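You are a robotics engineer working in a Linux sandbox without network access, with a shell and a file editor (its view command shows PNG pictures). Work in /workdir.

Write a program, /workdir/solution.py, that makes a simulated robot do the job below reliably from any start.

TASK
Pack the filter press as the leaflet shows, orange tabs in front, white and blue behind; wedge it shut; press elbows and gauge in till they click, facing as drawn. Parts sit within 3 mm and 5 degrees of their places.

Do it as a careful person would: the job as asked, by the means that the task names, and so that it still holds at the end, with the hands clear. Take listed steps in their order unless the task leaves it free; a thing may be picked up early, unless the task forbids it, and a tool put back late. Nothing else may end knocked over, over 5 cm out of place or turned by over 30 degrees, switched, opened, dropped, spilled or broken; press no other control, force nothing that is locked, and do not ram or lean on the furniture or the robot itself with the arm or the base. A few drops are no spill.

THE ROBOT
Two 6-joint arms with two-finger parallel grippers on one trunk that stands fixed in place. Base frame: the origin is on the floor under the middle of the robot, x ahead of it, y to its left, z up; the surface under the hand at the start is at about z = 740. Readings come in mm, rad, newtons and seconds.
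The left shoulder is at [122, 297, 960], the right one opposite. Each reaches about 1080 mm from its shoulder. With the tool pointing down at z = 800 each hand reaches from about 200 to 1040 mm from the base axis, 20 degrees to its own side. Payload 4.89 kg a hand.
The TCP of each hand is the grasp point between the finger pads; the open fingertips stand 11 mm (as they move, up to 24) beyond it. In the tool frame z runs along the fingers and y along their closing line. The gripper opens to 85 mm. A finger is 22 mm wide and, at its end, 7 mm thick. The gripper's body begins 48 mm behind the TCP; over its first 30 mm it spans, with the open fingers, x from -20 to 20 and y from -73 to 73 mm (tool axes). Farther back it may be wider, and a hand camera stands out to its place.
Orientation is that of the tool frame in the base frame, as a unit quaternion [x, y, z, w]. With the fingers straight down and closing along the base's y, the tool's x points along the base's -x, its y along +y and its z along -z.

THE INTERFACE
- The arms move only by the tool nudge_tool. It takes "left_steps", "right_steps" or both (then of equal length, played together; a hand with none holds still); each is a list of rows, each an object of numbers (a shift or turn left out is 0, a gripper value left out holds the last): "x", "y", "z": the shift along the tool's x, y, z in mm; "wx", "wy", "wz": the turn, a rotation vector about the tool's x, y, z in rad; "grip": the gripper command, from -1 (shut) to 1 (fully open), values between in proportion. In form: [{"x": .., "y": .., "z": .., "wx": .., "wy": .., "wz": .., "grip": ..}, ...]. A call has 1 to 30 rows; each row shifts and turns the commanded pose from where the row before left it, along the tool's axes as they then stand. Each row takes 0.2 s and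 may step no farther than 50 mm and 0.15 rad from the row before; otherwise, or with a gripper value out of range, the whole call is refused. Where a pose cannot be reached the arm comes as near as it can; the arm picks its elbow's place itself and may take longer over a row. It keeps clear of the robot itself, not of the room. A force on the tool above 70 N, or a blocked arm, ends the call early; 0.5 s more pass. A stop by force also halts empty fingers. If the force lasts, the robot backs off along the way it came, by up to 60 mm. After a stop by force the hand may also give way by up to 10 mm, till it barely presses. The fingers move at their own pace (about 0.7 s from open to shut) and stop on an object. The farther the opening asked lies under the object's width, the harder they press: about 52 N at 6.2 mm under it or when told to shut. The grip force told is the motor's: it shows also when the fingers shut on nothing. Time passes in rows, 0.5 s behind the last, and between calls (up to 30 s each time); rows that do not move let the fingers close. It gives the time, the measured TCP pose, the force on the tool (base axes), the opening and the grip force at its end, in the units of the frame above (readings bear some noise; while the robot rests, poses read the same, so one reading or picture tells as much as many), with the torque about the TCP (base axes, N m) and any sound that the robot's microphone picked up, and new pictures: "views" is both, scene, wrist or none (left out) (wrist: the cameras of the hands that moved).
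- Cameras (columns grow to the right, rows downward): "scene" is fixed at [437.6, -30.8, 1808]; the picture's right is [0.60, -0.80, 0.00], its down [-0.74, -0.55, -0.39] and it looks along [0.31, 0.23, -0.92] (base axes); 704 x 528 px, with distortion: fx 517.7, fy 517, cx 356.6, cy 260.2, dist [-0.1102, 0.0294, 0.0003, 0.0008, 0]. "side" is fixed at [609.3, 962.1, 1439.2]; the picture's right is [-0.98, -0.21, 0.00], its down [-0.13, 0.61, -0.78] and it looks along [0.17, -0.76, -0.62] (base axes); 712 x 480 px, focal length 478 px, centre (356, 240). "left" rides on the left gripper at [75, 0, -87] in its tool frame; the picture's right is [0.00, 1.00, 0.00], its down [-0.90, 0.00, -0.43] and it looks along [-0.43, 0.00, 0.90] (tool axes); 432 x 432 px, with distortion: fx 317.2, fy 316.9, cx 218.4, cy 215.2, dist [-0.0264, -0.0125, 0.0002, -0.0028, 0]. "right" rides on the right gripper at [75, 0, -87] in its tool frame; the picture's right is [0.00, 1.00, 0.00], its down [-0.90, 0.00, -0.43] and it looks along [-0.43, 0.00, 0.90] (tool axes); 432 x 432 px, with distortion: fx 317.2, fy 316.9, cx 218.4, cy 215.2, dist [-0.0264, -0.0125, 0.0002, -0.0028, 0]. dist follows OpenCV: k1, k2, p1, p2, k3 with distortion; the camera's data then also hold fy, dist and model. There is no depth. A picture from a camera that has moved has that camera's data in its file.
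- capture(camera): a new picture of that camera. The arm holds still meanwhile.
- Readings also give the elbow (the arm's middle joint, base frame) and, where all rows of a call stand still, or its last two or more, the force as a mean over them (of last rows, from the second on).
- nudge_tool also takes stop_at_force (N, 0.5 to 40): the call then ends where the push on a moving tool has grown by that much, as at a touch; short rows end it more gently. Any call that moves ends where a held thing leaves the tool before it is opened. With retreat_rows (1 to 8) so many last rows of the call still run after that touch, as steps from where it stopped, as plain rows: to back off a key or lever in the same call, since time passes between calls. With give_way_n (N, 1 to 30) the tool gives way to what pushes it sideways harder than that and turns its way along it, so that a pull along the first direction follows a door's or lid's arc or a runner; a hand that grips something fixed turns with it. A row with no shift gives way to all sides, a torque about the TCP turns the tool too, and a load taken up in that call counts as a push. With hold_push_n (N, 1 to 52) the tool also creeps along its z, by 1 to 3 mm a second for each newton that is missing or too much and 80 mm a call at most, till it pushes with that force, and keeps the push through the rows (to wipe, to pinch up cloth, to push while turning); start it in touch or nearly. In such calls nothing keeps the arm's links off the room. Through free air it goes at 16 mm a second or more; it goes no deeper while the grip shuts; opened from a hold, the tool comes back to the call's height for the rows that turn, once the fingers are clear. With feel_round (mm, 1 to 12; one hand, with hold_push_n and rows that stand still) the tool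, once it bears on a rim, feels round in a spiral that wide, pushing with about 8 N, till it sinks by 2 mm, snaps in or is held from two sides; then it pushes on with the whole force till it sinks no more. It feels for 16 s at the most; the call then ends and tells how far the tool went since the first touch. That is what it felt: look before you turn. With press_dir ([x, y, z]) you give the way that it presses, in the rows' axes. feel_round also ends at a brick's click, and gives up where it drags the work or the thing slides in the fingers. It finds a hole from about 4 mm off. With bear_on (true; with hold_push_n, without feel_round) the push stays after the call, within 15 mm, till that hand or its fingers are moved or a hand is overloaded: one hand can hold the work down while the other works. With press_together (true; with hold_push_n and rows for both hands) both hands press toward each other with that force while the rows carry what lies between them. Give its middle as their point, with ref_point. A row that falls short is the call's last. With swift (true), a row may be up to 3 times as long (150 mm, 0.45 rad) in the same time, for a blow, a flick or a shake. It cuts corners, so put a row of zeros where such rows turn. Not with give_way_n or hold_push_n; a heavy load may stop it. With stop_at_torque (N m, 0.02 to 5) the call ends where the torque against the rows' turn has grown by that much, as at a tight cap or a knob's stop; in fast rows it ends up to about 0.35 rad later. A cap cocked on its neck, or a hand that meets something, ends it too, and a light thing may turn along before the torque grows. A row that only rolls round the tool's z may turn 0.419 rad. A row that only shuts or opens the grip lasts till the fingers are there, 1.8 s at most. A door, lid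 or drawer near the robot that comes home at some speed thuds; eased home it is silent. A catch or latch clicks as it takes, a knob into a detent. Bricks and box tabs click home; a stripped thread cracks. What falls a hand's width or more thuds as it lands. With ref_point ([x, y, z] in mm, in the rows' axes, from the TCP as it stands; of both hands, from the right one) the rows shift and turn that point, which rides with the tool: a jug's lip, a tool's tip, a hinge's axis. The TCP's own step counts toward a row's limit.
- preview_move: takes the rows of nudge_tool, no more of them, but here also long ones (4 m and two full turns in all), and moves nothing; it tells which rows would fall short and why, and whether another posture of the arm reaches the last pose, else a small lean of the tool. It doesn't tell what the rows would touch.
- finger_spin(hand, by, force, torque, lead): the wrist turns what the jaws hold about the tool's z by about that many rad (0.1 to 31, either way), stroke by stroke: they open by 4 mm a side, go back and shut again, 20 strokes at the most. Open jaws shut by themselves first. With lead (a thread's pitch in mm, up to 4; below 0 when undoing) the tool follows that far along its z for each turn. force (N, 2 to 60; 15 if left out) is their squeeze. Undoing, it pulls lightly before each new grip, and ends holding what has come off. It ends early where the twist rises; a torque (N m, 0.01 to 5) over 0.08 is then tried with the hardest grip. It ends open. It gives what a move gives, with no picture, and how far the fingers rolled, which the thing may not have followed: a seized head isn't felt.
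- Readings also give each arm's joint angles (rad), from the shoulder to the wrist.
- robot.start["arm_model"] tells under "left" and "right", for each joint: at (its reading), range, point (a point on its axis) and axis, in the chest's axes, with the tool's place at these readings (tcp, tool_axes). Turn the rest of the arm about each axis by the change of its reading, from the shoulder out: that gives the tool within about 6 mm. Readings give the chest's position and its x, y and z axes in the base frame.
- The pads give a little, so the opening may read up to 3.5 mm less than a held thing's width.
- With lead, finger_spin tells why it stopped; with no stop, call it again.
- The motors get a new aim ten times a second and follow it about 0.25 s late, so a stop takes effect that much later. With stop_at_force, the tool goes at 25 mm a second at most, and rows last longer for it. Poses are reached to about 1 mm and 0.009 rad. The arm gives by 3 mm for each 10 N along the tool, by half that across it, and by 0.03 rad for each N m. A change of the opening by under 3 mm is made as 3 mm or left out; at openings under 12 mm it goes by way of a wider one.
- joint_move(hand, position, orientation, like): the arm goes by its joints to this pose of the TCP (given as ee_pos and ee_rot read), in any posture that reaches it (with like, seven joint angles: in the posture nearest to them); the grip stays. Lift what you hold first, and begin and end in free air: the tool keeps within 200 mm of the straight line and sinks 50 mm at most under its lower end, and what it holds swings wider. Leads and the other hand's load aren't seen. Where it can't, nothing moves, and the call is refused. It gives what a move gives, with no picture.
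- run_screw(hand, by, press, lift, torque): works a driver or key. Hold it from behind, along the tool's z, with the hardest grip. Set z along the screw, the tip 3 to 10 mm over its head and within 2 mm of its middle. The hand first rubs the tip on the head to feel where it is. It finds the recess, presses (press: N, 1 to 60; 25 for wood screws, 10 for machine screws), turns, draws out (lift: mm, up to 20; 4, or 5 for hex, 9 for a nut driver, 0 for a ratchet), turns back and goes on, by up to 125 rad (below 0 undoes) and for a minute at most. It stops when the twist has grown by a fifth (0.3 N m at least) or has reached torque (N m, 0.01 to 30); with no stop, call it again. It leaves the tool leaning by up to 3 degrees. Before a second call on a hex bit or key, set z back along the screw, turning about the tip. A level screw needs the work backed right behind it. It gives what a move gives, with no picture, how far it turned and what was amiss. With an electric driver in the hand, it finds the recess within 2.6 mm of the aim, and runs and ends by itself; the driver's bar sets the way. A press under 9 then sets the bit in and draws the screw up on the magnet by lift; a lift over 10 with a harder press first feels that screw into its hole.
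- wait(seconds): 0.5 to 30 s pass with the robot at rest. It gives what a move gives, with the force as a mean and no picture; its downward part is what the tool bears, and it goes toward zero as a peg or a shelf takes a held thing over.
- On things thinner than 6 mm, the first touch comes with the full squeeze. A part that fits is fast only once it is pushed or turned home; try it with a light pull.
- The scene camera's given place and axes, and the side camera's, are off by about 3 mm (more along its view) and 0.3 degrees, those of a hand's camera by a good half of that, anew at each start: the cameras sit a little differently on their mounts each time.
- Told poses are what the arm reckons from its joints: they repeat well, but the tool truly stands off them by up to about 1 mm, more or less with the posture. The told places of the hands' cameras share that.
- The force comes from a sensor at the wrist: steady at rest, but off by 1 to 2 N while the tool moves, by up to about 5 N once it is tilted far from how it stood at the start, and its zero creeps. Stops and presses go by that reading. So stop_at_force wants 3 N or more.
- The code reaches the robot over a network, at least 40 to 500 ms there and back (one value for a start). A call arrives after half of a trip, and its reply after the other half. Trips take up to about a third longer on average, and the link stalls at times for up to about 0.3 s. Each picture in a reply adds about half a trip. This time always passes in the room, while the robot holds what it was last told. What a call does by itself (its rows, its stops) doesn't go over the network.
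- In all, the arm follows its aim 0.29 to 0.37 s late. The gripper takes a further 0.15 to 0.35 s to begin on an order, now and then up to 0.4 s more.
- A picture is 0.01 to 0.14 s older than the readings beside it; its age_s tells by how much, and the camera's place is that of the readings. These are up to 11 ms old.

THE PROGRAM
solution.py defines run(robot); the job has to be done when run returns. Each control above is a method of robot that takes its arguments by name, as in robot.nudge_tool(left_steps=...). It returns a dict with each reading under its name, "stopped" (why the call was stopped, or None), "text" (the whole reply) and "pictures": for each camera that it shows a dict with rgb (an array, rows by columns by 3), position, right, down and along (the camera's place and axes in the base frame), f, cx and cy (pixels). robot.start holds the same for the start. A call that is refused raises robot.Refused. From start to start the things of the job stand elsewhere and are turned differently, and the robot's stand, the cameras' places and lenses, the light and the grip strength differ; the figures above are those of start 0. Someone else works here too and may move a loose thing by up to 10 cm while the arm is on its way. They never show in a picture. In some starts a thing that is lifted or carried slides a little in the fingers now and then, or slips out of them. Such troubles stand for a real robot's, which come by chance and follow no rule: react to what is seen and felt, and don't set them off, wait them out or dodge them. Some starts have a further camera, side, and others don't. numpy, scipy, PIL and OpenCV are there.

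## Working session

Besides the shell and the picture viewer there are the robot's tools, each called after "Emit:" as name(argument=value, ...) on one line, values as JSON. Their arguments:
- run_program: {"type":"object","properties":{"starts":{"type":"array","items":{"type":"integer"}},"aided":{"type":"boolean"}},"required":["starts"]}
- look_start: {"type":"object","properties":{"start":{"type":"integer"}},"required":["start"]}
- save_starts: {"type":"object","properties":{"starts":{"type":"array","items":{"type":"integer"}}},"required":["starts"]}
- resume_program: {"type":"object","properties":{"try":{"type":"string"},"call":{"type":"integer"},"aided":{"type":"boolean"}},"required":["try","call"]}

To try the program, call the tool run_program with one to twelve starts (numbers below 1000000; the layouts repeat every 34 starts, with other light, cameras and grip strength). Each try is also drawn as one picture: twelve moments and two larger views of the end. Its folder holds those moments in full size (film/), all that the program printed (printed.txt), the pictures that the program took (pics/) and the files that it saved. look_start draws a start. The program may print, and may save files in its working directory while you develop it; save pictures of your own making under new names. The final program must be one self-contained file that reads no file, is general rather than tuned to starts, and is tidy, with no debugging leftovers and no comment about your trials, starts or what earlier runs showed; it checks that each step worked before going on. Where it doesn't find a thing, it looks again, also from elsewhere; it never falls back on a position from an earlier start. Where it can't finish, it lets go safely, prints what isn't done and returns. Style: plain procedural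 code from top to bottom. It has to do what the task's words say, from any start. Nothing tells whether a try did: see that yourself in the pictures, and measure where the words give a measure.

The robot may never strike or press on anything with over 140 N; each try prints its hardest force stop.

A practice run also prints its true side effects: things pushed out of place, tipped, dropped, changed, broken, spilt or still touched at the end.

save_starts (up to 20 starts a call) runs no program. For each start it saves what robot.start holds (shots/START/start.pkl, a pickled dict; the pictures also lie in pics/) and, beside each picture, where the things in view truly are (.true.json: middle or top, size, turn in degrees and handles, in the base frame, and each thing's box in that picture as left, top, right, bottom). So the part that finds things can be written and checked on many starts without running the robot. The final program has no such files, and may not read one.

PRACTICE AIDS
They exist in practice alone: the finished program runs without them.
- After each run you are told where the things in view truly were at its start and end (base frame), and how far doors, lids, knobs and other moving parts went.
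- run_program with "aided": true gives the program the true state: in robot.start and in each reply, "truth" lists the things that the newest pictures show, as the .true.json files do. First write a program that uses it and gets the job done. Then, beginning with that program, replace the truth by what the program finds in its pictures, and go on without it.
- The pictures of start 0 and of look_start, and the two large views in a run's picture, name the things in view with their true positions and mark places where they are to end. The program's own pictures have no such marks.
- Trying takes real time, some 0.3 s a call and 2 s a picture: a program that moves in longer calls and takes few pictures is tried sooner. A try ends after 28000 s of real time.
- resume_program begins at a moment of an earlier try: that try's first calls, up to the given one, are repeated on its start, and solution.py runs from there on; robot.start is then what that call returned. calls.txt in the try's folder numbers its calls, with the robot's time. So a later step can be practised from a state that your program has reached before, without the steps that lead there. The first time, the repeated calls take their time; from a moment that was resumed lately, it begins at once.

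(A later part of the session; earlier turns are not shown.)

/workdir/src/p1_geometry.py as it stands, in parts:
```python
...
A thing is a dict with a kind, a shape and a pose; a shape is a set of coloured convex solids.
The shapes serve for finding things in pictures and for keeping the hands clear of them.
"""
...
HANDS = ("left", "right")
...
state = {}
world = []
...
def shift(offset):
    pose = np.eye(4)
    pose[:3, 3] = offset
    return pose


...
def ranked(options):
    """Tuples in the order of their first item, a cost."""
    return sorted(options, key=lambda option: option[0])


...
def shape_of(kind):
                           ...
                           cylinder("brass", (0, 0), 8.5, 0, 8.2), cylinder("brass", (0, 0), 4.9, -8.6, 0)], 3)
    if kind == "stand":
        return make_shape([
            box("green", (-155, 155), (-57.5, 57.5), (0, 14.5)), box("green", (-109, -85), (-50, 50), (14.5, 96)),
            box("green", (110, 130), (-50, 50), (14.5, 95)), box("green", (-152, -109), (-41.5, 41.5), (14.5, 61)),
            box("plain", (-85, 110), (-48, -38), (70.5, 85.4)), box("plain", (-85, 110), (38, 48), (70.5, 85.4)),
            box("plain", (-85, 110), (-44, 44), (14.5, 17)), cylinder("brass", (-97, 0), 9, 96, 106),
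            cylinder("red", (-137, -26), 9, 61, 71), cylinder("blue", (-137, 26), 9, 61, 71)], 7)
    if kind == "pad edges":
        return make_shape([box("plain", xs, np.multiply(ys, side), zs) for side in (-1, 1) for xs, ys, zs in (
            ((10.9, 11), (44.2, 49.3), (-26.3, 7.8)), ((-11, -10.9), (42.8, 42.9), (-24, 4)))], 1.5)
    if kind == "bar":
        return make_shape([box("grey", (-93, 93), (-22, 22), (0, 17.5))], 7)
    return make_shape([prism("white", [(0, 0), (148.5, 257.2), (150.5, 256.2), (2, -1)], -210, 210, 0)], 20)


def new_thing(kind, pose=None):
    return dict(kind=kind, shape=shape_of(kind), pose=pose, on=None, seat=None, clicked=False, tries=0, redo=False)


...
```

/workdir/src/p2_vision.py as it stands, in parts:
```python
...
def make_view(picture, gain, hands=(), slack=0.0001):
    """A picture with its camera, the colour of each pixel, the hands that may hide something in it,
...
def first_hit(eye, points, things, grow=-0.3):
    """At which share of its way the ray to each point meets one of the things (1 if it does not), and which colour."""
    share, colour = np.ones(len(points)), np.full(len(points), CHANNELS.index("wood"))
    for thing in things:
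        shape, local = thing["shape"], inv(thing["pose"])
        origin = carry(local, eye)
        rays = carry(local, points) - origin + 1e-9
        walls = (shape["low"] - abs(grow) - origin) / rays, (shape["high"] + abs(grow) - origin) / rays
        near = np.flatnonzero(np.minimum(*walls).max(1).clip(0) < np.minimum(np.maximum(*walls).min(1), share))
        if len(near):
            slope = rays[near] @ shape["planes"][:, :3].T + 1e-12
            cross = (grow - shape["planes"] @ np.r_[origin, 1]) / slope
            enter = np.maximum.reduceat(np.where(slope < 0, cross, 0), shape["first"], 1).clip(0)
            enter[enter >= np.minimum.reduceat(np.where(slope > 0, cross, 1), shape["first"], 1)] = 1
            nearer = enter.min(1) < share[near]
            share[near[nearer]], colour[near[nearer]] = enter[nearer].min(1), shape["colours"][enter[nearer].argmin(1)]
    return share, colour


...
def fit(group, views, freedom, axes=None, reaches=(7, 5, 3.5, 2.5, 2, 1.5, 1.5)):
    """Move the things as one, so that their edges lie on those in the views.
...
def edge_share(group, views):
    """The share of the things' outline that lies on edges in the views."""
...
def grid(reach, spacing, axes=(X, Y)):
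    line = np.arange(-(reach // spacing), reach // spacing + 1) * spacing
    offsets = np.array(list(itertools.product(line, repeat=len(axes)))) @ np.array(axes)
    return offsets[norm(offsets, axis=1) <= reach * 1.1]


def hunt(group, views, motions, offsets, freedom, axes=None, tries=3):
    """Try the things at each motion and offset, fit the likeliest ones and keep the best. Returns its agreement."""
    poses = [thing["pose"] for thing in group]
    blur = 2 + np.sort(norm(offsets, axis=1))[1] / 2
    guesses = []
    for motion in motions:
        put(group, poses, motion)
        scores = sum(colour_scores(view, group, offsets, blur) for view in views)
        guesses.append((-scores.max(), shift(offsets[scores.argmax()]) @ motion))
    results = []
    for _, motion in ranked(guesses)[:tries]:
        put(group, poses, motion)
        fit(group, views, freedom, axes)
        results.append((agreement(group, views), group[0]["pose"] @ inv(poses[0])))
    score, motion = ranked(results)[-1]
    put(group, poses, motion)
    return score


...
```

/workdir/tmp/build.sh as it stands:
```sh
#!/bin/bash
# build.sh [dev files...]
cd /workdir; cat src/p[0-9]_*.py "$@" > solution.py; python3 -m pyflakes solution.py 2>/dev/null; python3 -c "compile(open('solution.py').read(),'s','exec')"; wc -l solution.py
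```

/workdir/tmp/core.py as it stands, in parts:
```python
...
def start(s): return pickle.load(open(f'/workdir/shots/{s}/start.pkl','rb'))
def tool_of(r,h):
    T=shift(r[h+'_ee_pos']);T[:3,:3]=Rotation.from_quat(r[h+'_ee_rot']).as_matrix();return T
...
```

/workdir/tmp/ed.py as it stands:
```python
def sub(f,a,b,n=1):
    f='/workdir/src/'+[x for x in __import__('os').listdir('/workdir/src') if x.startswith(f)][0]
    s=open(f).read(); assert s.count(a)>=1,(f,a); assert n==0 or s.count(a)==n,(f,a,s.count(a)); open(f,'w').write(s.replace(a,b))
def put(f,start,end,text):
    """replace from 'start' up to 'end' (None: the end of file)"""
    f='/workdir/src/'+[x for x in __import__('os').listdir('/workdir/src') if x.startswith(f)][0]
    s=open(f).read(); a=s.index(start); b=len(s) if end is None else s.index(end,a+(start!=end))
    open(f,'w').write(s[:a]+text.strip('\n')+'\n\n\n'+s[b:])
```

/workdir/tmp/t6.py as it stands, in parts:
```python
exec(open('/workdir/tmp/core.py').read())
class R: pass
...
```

View /workdir/tmp/a.png

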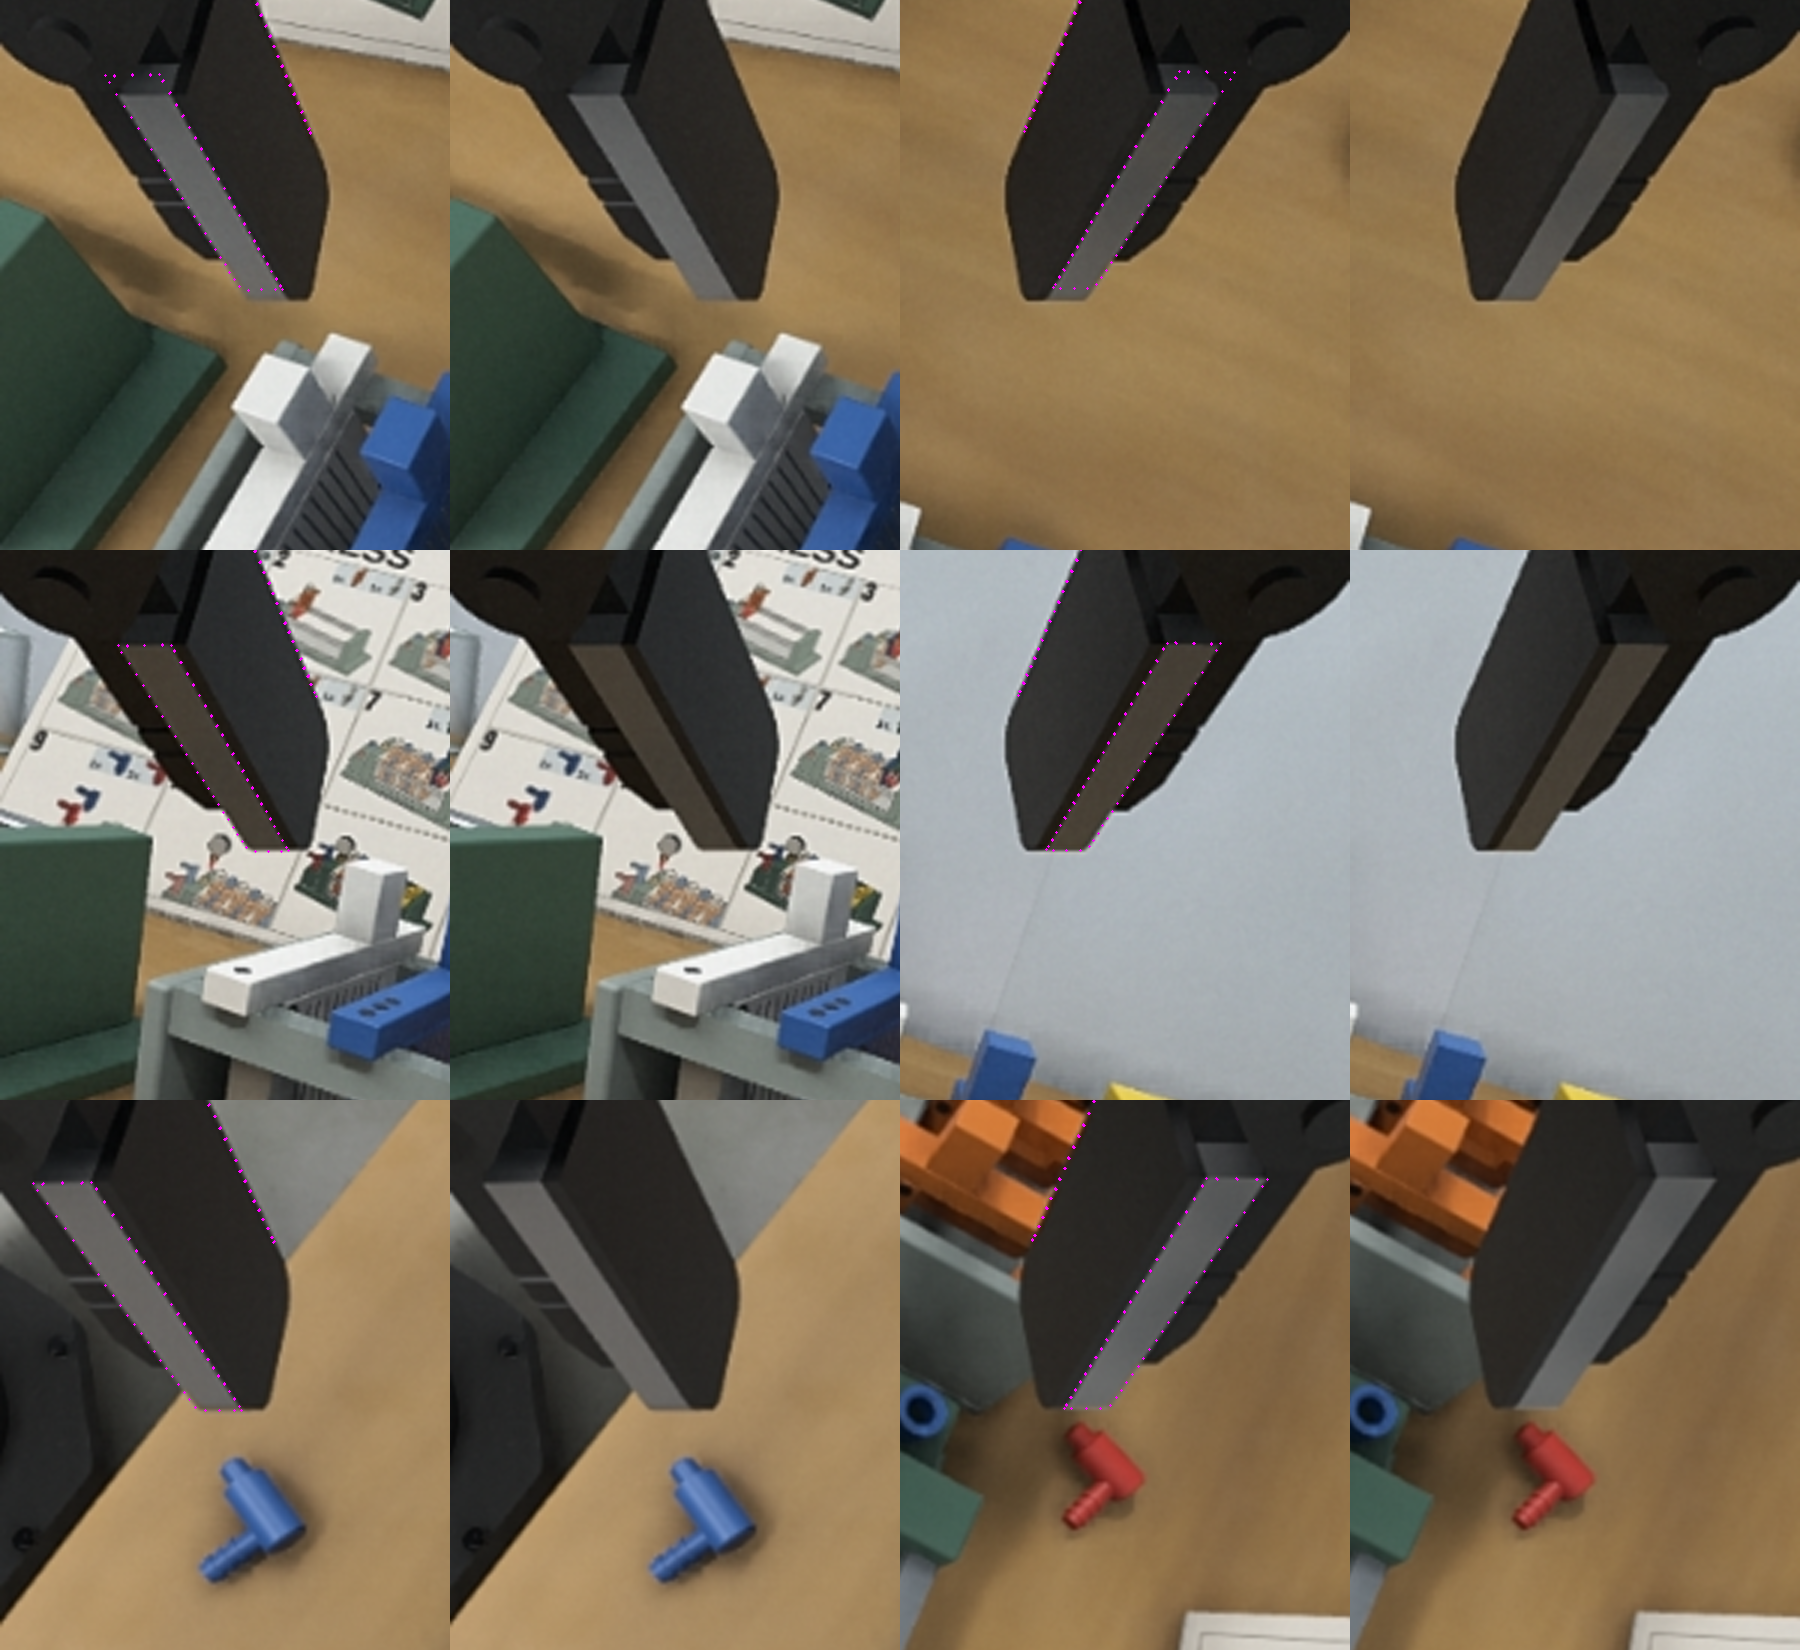

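```bash
cd /workdir; cp -r src tmp/src_014; cat > /tmp/q.py <<'E'
exec(open('/workdir/tmp/core.py').read())
from multiprocessing import Pool
def one(a):
    n,h=a;s=start(n);shot=s['pictures'][h];world[:]=[]
    view=make_view(shot,np.ones(3));view['pose']=inv(tool_of(s,h))@view['pose'];out=[]
    def run(offsets):
        res=[]
        for o in offsets:
            pads=new_thing('pad edges',shift(o));fit([pads],[view],(3,3,3,.01,.01,.01),view['pose'],(5,4,3,2,1.5));res.append((edge_share([pads],[view]),pads['pose'][:3,3]))
        return ranked(res)[-1]
    t=time.time();a=run(grid(4,2,(X,Y,Z)));t1=time.time();b=run(grid(10,2,(X,Y,Z)));t2=time.time()
    c=run(grid(8,2.5));c=run(c[1]*(1,1,0)+grid(9,1.5,(Z,)));t3=time.time()
    return f"{n} {h} old {a[0]:.2f} {-a[1]} {t1-t:.2f}s wide {b[0]:.2f} {-b[1]} two {c[0]:.2f} {-c[1]} {t3-t2:.2f}s"+(' <<<' if norm(a[1]-b[1])>.3 else '')+(' !!!' if norm(c[1]-b[1])>.3 else '')
with Pool(8) as p: print('\n'.join(p.map(one,[(n,h) for n in range(34) for h in HANDS])))
E
nproc; OMP_NUM_THREADS=1 python3 /tmp/q.py
```

```text
2
0 left old 0.99 [ 1.64  0.89 -0.4 ] 1.20s wide 0.99 [ 1.64  0.89 -0.4 ] two 0.98 [ 1.64  0.89 -0.39] 1.69s
0 right old 0.98 [-0.95 -0.38  0.04] 1.21s wide 0.98 [-0.95 -0.38  0.04] two 0.98 [-0.95 -0.38 -0.03] 1.83s
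1 left old 0.97 [-1.3   0.42 -1.09] 1.07s wide 0.97 [-1.3   0.42 -1.09] two 0.97 [-1.3   0.41 -1.11] 1.74s
1 right old 0.97 [ 0.9  -1.92 -0.96] 1.38s wide 0.97 [ 0.9  -1.92 -0.96] two 0.97 [ 0.79 -1.98 -0.83] 1.52s
2 left old 0.98 [ 1.52 -0.03  0.59] 0.63s wide 0.98 [ 1.52 -0.03  0.59] two 0.98 [ 1.51 -0.03  0.56] 1.66s
2 right old 0.94 [0.03 1.51 1.13] 1.41s wide 0.94 [0.03 1.51 1.13] two 0.93 [0.03 1.51 1.12] 1.52s
3 left old 0.99 [-0.09  1.22  1.67] 1.20s wide 0.99 [-0.09  1.22  1.67] two 0.99 [-0.1   1.21  1.69] 1.63s
3 right old 0.98 [ 0.99 -0.46 -2.26] 0.96s wide 0.98 [ 0.99 -0.46 -2.26] two 0.97 [ 0.99 -0.46 -2.25] 1.86s
4 left old 0.97 [0.37 0.95 2.16] 0.75s wide 0.97 [0.37 0.95 2.16] two 0.97 [0.37 0.96 2.2 ] 1.67s
4 right old 0.98 [-1.88  0.13 -2.45] 1.16s wide 0.98 [-1.88  0.13 -2.46] two 0.98 [-1.88  0.13 -2.44] 1.87s
5 left old 0.98 [ 1.38  0.65 -2.53] 1.32s wide 0.98 [ 1.38  0.65 -2.53] two 0.98 [ 1.38  0.64 -2.52] 2.16s
5 right old 0.97 [-1.81  1.26 -0.37] 1.29s wide 0.97 [-1.81  1.26 -0.37] two 0.97 [-1.81  1.26 -0.35] 1.65s
6 left old 0.97 [ 0.9  -0.76 -1.97] 0.97s wide 0.98 [ 0.9  -0.76 -2.01] two 0.97 [ 0.9  -0.76 -1.99] 1.76s
6 right old 0.97 [ 1.46  0.11 -3.46] 0.80s wide 0.97 [ 1.46  0.11 -3.54] two 0.97 [ 1.46  0.11 -3.5 ] 1.70s
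7 left old 0.97 [-0.76  0.99 -1.53] 1.39s wide 0.97 [-0.75  0.99 -1.57] two 0.97 [-0.76  0.99 -1.52] 1.68s
7 right old 0.98 [-0.95  0.54  1.31] 1.37s wide 0.98 [-0.95  0.54  1.31] two 0.97 [-0.95  0.54  1.28] 1.90s
8 left old 0.98 [-0.07  1.09 -0.27] 1.30s wide 0.98 [-0.07  1.09 -0.27] two 0.98 [-0.06  1.09 -0.32] 1.31s
8 right old 0.94 [ 0.82 -0.71 -2.12] 0.68s wide 0.94 [ 0.82 -0.71 -2.12] two 0.93 [ 0.83 -0.71 -2.18] 1.49s
9 left old 0.98 [-2.94 -1.25  3.98] 0.93s wide 0.98 [-2.94 -1.25  3.98] two 0.98 [-2.94 -1.25  4.01] 1.51s
9 right old 0.88 [ 5.3  -0.35 -2.14] 1.18s wide 0.99 [ 5.3  -0.35 -4.91] two 0.99 [ 5.3  -0.35 -4.86] 1.71s <<<
10 left old 0.98 [ 0.7  -0.19 -2.47] 0.96s wide 0.98 [ 0.7  -0.19 -2.47] two 0.98 [ 0.7  -0.19 -2.47] 1.65s
10 right old 0.93 [ 0.97  0.97 -1.93] 1.19s wide 0.93 [ 0.97  0.97 -1.93] two 0.93 [ 0.97  0.96 -1.92] 1.30s
11 left old 0.98 [ 0.11  0.14 -0.78] 0.67s wide 0.98 [ 0.11  0.14 -0.78] two 0.98 [ 0.11  0.13 -0.79] 1.64s
11 right old 0.94 [ 1.52 -1.49  0.05] 0.82s wide 0.94 [ 1.52 -1.49  0.05] two 0.94 [ 1.52 -1.5   0.05] 1.67s
12 left old 0.98 [-2.56 -0.14  3.42] 1.21s wide 0.98 [-2.56 -0.14  3.42] two 0.96 [-2.56 -0.14  3.05] 1.73s !!!
12 right old 0.98 [ 1.7  -0.13 -1.33] 1.00s wide 0.98 [ 1.71 -0.13 -1.36] two 0.98 [ 1.7  -0.13 -1.28] 1.84s
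13 left old 0.98 [-0.12  0.4  -0.46] 1.46s wide 0.98 [-0.12  0.4  -0.46] two 0.98 [-0.12  0.4  -0.49] 1.79s
13 right old 0.95 [ 2.31  0.86 -1.58] 0.95s wide 0.95 [ 2.31  0.86 -1.54] two 0.95 [ 2.31  0.86 -1.41] 1.72s
14 left old 0.98 [-0.09  0.29 -0.3 ] 1.33s wide 0.98 [-0.09  0.29 -0.33] two 0.97 [-0.09  0.29 -0.29] 1.70s
14 right old 0.97 [1.   0.4  2.62] 1.03s wide 0.97 [1.   0.4  2.62] two 0.97 [1.   0.4  2.59] 1.78s
15 left old 0.88 [ 0.6  -1.89 -1.17] 1.13s wide 0.88 [ 0.6  -1.89 -1.17] two 0.88 [ 0.6  -1.89 -1.21] 1.77s
15 right old 0.97 [-0.98  0.35  1.54] 1.22s wide 0.97 [-0.98  0.35  1.54] two 0.97 [-0.99  0.34  1.58] 1.88s
16 left old 0.98 [-1.01 -0.33  0.29] 1.21s wide 0.98 [-1.01 -0.33  0.29] two 0.97 [-1.01 -0.33  0.3 ] 1.77s
16 right old 0.98 [ 1.55 -0.46 -0.71] 1.13s wide 0.98 [ 1.55 -0.46 -0.71] two 0.97 [ 1.55 -0.46 -0.8 ] 1.78s
17 left old 0.96 [ 1.8   0.3  -0.18] 1.04s wide 0.96 [ 1.81  0.3  -0.18] two 0.96 [ 1.8   0.3  -0.17] 1.81s
17 right old 0.97 [-0.46  0.63  0.57] 1.46s wide 0.97 [-0.46  0.63  0.57] two 0.97 [-0.47  0.63  0.64] 1.80s
18 left old 0.97 [ 2.14  0.66 -1.98] 1.25s wide 0.97 [ 2.14  0.66 -1.98] two 0.97 [ 2.15  0.65 -2.  ] 1.73s
18 right old 0.97 [-3.23  0.96  0.73] 1.12s wide 0.97 [-3.23  0.96  0.72] two 0.97 [-3.23  0.96  0.76] 1.89s
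19 left old 0.96 [-0.1  -0.18 -0.76] 1.19s wide 0.97 [-0.1  -0.19 -0.73] two 0.97 [-0.1  -0.18 -0.73] 1.75s
19 right old 0.93 [-0.48  3.28  1.98] 0.80s wide 0.93 [-0.48  3.28  1.99] two 0.93 [-0.48  3.28  2.  ] 1.75s
20 left old 0.95 [-1.23  0.49 -0.94] 1.47s wide 0.95 [-1.23  0.49 -0.94] two 0.95 [-1.23  0.49 -0.94] 1.88s
20 right old 0.97 [ 2.32 -1.68 -1.01] 1.48s wide 0.97 [ 2.32 -1.68 -1.01] two 0.98 [ 2.32 -1.68 -0.96] 1.79s
21 left old 0.98 [-1.37  1.99  2.31] 0.78s wide 0.98 [-1.37  1.99  2.31] two 0.98 [-1.38  1.99  2.34] 1.75s
21 right old 0.95 [-0.53  3.05  0.97] 0.89s wide 0.95 [-0.53  3.06  0.98] two 0.95 [-0.53  3.06  0.98] 1.55s
22 left old 0.93 [ 1.85  1.06 -1.52] 1.00s wide 0.93 [ 1.85  1.06 -1.52] two 0.93 [ 1.86  1.06 -1.51] 1.75s
22 right old 0.94 [-1.65 -2.25  2.66] 1.47s wide 0.94 [-1.65 -2.25  2.66] two 0.94 [-1.66 -2.25  2.52] 1.14s
23 left old 0.96 [-0.87 -1.12 -0.1 ] 1.13s wide 0.97 [-0.86 -1.11 -0.17] two 0.96 [-0.87 -1.12 -0.09] 1.82s
23 right old 0.93 [-1.51 -1.66  1.86] 1.22s wide 0.93 [-1.51 -1.66  1.86] two 0.93 [-1.51 -1.66  1.84] 2.23s
24 left old 0.94 [-3.18  1.63  3.23] 1.25s wide 0.95 [-3.18  1.63  3.31] two 0.95 [-3.18  1.63  3.43] 1.68s
24 right old 0.98 [-1.04 -2.26 -0.2 ] 1.28s wide 0.98 [-1.04 -2.26 -0.2 ] two 0.98 [-1.04 -2.26 -0.22] 1.29s
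25 left old 0.96 [0.5  2.12 0.09] 1.05s wide 0.96 [0.5  2.12 0.09] two 0.96 [0.5  2.12 0.07] 0.93s
25 right old 0.98 [-1.8  -1.96 -0.52] 1.19s wide 0.99 [-1.81 -1.96 -0.5 ] two 0.99 [-1.81 -1.96 -0.5 ] 1.69s
26 left old 0.98 [-0.94 -1.75  0.7 ] 0.85s wide 0.98 [-0.94 -1.75  0.7 ] two 0.97 [-0.94 -1.74  0.98] 1.56s
26 right old 0.98 [-1.84 -1.9   1.66] 0.90s wide 0.98 [-1.84 -1.9   1.66] two 0.98 [-1.85 -1.9   1.7 ] 1.26s
27 left old 0.99 [-2.28  0.77  1.63] 1.19s wide 0.99 [-2.28  0.77  1.63] two 0.99 [-2.29  0.77  1.67] 1.67s
27 right old 0.99 [-1.95 -2.84  0.08] 0.79s wide 0.99 [-1.95 -2.84  0.09] two 0.98 [-1.96 -2.84  0.24] 1.71s
28 left old 0.98 [ 0.97  0.11 -2.49] 0.86s wide 0.98 [ 0.97  0.11 -2.53] two 0.98 [ 0.96  0.11 -2.5 ] 1.00s
28 right old 0.94 [-0.25  0.77 -1.76] 1.17s wide 0.94 [-0.25  0.77 -1.76] two 0.94 [-0.25  0.77 -1.77] 1.74s
29 left old 0.98 [ 0.2   0.67 -4.1 ] 1.45s wide 0.98 [ 0.21  0.67 -4.18] two 0.98 [ 0.21  0.67 -4.13] 1.57s
29 right old 0.98 [ 2.64  0.17 -2.91] 0.80s wide 0.98 [ 2.64  0.17 -2.95] two 0.98 [ 2.64  0.17 -2.97] 0.63s
30 left old 0.99 [-0.87  0.2   3.29] 1.21s wide 0.99 [-0.87  0.2   3.29] two 0.99 [-0.88  0.2   3.33] 1.58s
30 right old 0.96 [ 1.29  1.31 -1.74] 1.36s wide 0.96 [ 1.29  1.31 -1.74] two 0.96 [ 1.3   1.3  -1.77] 1.53s
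31 left old 0.99 [-0.8  -1.98  3.12] 1.00s wide 0.99 [-0.8  -1.98  3.13] two 0.99 [-0.8  -1.98  3.11] 0.39s
31 right old 0.96 [-0.06  0.71  1.13] 1.18s wide 0.96 [-0.06  0.71  1.13] two 0.96 [-0.06  0.71  1.08] 1.54s
32 left old 0.94 [-0.27 -0.07  0.25] 0.68s wide 0.94 [-0.27 -0.07  0.25] two 0.94 [-0.27 -0.07  0.32] 1.77s
32 right old 0.98 [-1.01  0.64  2.46] 1.03s wide 0.98 [-1.01  0.64  2.47] two 0.98 [-1.    0.64  2.47] 1.04s
33 left old 0.98 [ 0.72 -1.41  0.  ] 1.18s wide 0.98 [ 0.72 -1.41  0.  ] two 0.98 [ 0.72 -1.4   0.  ] 1.78s
33 right old 0.94 [ 0.47  0.5  -0.86] 1.34s wide 0.94 [ 0.47  0.5  -0.86] two 0.94 [ 0.47  0.5  -0.89] 1.58s
```

```bash
cd /workdir; cat > /tmp/e.py <<'E'
exec(open('/workdir/tmp/ed.py').read())
sub('p4','''    results = []
    for offset in grid(4, 2, (X, Y, Z)):
        pads = new_thing("pad edges", shift(offset))
        fit([pads], [view], (3, 3, 3, 0.01, 0.01, 0.01), view["pose"], (5, 4, 3, 2, 1.5))
        results.append((edge_share([pads], [view]), inv(pads["pose"]) @ view["pose"]))
    score, mount = ranked(results)[-1]
    if score > state["lens"][hand]["score"]:
        state["lens"][hand] = dict(view, score=score, pose=mount)
''','''    results, best = [], np.eye(4)
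    for offsets in (grid(6, 2, (X, Y, Z)), grid(6, 1, (Z,))):
        for offset in offsets:
            pads = new_thing("pad edges", shift(offset) @ best)
            fit([pads], [view], (3, 3, 3, 0.01, 0.01, 0.01), view["pose"], (5, 4, 3, 2, 1.5))
            results.append((edge_share([pads], [view]), pads["pose"]))
        score, best = ranked(results)[-1]
    if score > state["lens"][hand]["score"]:
        state["lens"][hand] = dict(view, score=score, pose=inv(best) @ view["pose"])
''')
sub('p2','''            enter = np.maximum.reduceat(np.where(slope < 0, cross, 0), shape["first"], 1).clip(0)
            enter[enter >= np.minimum.reduceat(np.where(slope > 0, cross, 1), shape["first"], 1)] = 1
''','''            enter = np.maximum.reduceat(np.where(slope < 0, cross, 0), shape["first"], 1)
            leave = np.minimum.reduceat(np.where(slope > 0, cross, 1), shape["first"], 1)
            enter[(enter <= 0) | (enter >= leave)] = 1
''')
sub('p2','''(1 if it does not), and which colour."""''','''(1 if it does not), and which colour.

    A solid with the eye in it, such as a camera's own housing, does not count.
    """''')
E
python3 /tmp/e.py; tmp/build.sh tmp/dev_log.py; cat tmp/dev_log.py; cat tmp/mkresume.py; cat tmp/lg.sh
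```

```text
2059 solution.py


# ---- development logging (not part of the final program)
import pickle as _pk, time as _tm, traceback as _tb
_D = dict(call=0, depth=0, views={}, n=0, truth={})
_F = open("log.txt", "w")
def _log(*a):
    print(f"[{_D['call']:3d} {_D.get('t', 0):5.0f}s {_tm.process_time():4.0f}c]" + " " * _D["depth"], *a, file=_F, flush=True)
def _r(v, n=1): return np.round(np.asarray(v, float), n).tolist()
def _p(T): return None if T is None else f"{_r(T[:3,3])} yaw {np.degrees(np.arctan2(T[1,0],T[0,0])):.1f} z {_r(T[:3,2],2)}"
def _s(a):
    if isinstance(a, dict): return a.get("kind") or (f"grasp(w{a['width']} o{a['opening']} c{a['cost']:.1f})" if "opening" in a else f"v{a.get('id')}")
    if isinstance(a, np.ndarray): return _p(a) if a.shape == (4, 4) else (_r(a) if a.size < 5 else "pts")
    if hasattr(a, "__next__"): return "gen"
    if isinstance(a, (list, tuple)): return "[" + ",".join(str(_s(x)) for x in a[:3]) + "]"
    return round(a, 2) if isinstance(a, float) else a
class _Robot:
    def __init__(self, r): self.r, self.start, self.Refused = r, r.start, r.Refused
    def _t(self, rep):
        _D["t"] = rep.get("t", _D.get("t", 0))
        if rep.get("truth"): _D["truth"][_D["call"]] = rep["truth"]
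    def capture(self, **k):
        rep = self.r.capture(**k); _D["call"] += 1; self._t(rep); return rep
    def nudge_tool(self, **k):
        rep = self.r.nudge_tool(**k); _D["call"] += 1; self._t(rep); h = "left" if "left_steps" in k else "right"
        extra = [l for l in rep["text"].split("\n") if not l.startswith(("stops so far", "left_", "right_", "chest", "t:", "left joints", "right joints", "truth"))]
        _log(" >", h, len(k[h + "_steps"]), {a: b for a, b in k.items() if not a.endswith(("steps", "dir"))} or "", rep[h + "_ee_pos"], "F", rep[h + "_ft_force"], "w", rep[h + "_width"], *[e[:260] for e in extra])
        return rep
def _snap(tag, group, views, score):
    _D["n"] += 1
    _D.setdefault("fits", []).append(dict(n=_D["n"], tag=tag, score=score, views=[v.get("id") for v in views], group=[next((i for i, t in enumerate(world) if t is g), None) for g in group],
        world=[(t["kind"], t["pose"]) for t in world]))
    return _D["n"]
def _wrap(name):
    f = globals()[name]
    def g(*a, **k):
        _log(name, *[_s(x) for x in a]); _D["depth"] += 1
        try:
            r = f(*a, **k)
        except Trouble as e:
            _log("!!", e); raise
        finally:
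            _D["depth"] -= 1
        if r is not None and name != "look": _log(" =", _s(r))
        return r
    globals()[name] = g
def _wrapfit(name):
    f = globals()[name]
    def g(x, views, *a, **k):
        grp = x if isinstance(x, list) else [x]; before = grp[0]["pose"]; r = f(x, views, *a, **k); P = grp[0]["pose"]
        d = "" if before is None or P is None else f"moved {_r(inv(before)[:3,:3] @ (carry(P, grp[0]['shape']['middle']) - carry(before, grp[0]['shape']['middle'])))} {_r(np.degrees(rotation_vector(inv(before) @ P)))}"
        _log(f"#{_snap(name, grp, views, r)}", name, grp[0]["kind"], _s(views), _s(r), d, "->", _p(P)); return r
    globals()[name] = g
_photograph, _run = photograph, run
def photograph(camera):
    v = _photograph(camera)
    if "id" in v: return v
    v["id"] = _D["call"]
    _D["views"][v["id"]] = dict({k: v[k] for k in ("pose", "focal", "centre", "dist", "size", "slack")}, camera=camera, gain=np.median(state["gains"][camera], axis=0) if state["gains"][camera] else np.ones(3),
        tools=dict(state["tool"]), widths=dict(state["width"]))
    _log("photo", camera); return v
for _n in "inspect find take regrasp hand_over put_down hang press_in install check adjust look lower close_on pick_to_seat pick_to_rest find_part locate take_stock final_check".split():
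    if _n in globals(): _wrap(_n)
for _n in "track seek unpack_rack rummage".split():
    if _n in globals(): _wrapfit(_n)
_agreement = agreement
def agreement(group, views):
    r = _agreement(group, views)
    if _tb.extract_stack(limit=2)[0].name == "inspect": _log(f"#{_snap('inspect', group, views, r)}", "agreement", group[0]["kind"], _s(views), _s(r), _p(group[0]["pose"]))
    return r
import io as _io, zlib as _zl
class _Pk(_pk.Pickler):
    def persistent_id(self, o):
        return next((t["kind"] for t in world if t["shape"] is o), None) if isinstance(o, dict) else None
def _save():
    st = {k: v for k, v in state.items() if k not in ("robot", "reply", "views")}
    st["lens"] = {h: {k: v for k, v in l.items() if k not in ("colours", "lab")} for h, l in st["lens"].items()}
    b = _io.BytesIO(); _Pk(b).dump((st, world, _D.get("seat"))); _D.setdefault("saves", {})[_D["call"]] = _zl.compress(b.getvalue())
_advance, _find_part, _install, _check, _aligned = advance, find_part, install, check, aligned
def advance(kind, seat):
    _save(); return _advance(kind, seat)
def find_part(part):
    _save(); return _find_part(part)
def install(kind, seat):
    _D["seat"] = seat; _install(kind, seat)
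def check(part):
    r = _check(part); e = inv(seat_pose(part)) @ part["pose"]
    _log("   misfit", part["kind"], _r(carry(e, part["shape"]["middle"]) - part["shape"]["middle"]), _r(np.degrees(rotation_vector(e))), part["clicked"])
    return r
def aligned(view):
    r = _aligned(view); _log("   aligned", _s(view), _r(carry(r["pose"] @ inv(view["pose"]), middle(state["stand"])) - middle(state["stand"])))
    r["id"] = view["id"] + 1000 * (1 + sum(k % 1000 == view["id"] and k > 999 for k in _D["views"])); _D["views"][r["id"]] = dict(_D["views"][view["id"]], pose=r["pose"])
    return r
def run(robot):
    try:
        _run(_Robot(robot))
    finally:
        _log("end", {h: round(state["lens"][h]["score"], 2) for h in HANDS})
        _D["top"] = state["top"]
        print(" ".join(f"{t['kind'][0]}{misfit(t)[0]:.1f}/{misfit(t)[1]:.1f}" + "*" * t["tries"] for _, seat in SEATS for t in [part_for(seat)] if t and t["pose"] is not None))
        _pk.dump(_D, open("dev.pkl", "wb"))
# mkresume.py RUN:START CALL -> tmp/dev_resume.py
import sys,glob,pickle,base64
a=sys.argv[1].split(':');R=glob.glob(f'/workdir/runs/{int(a[0]):03d}_start{a[1]}')[0];D=pickle.load(open(R+'/dev.pkl','rb'))
if len(sys.argv)<3: print(sorted(D['saves']));sys.exit()
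c=max(k for k in D['saves'] if k<=int(sys.argv[2]));print(R,'call',c)
open('/workdir/tmp/dev_resume.py','w').write(f'''
import base64 as _b64
class _Up(_pk.Unpickler):
    def persistent_load(self, k): return shape_of(k)
def start_up(robot):
    st, w, seat = _Up(_io.BytesIO(_zl.decompress(_b64.b64decode("{base64.b64encode(D['saves'][c]).decode()}")))).load()
    world[:] = w; state.update(st, robot=robot, views={{}}); _D["skip"] = [s for _, s in SEATS[:[s for _, s in SEATS].index(seat)]]; _D["call"] = {c}
def survey(): pass
_install2 = install
def install(kind, seat):
    if seat not in _D["skip"]: _install2(kind, seat)
''')
#!/bin/bash
# lg.sh RUN:START FROMCALL TOCALL [width]
r=${1%:*}; s=${1#*:}; f=$(printf "/workdir/runs/%03d_start%s/log.txt" $r $s)
awk -v a=$2 -v b=$3 '{c=substr($0,2,index($0,"]"))+0; if(c>=a&&c<=b)print}' $f | sed -E 's/^\[ *([0-9]+) +[0-9]+s +[0-9]+c\] */\1 /; s/; the commanded pose.*//; s/stopped in row ([0-9]+) \([a-z]+ hand\):/STOP\1/; s/the force on the tool changed by as much as was asked/force/; s/the (left|right) tool went since the first touch:/went/; s/'"'"'//g; s/stop_at_force/saf/; s/ -> .* z \[.*\]$//; s/it sank and bears again, or is held from two sides/sank/' | grep -v "^[0-9]* photo\|^[0-9]* look pts\|track bar\|rack \[" | cut -c1-${4:-170}
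```

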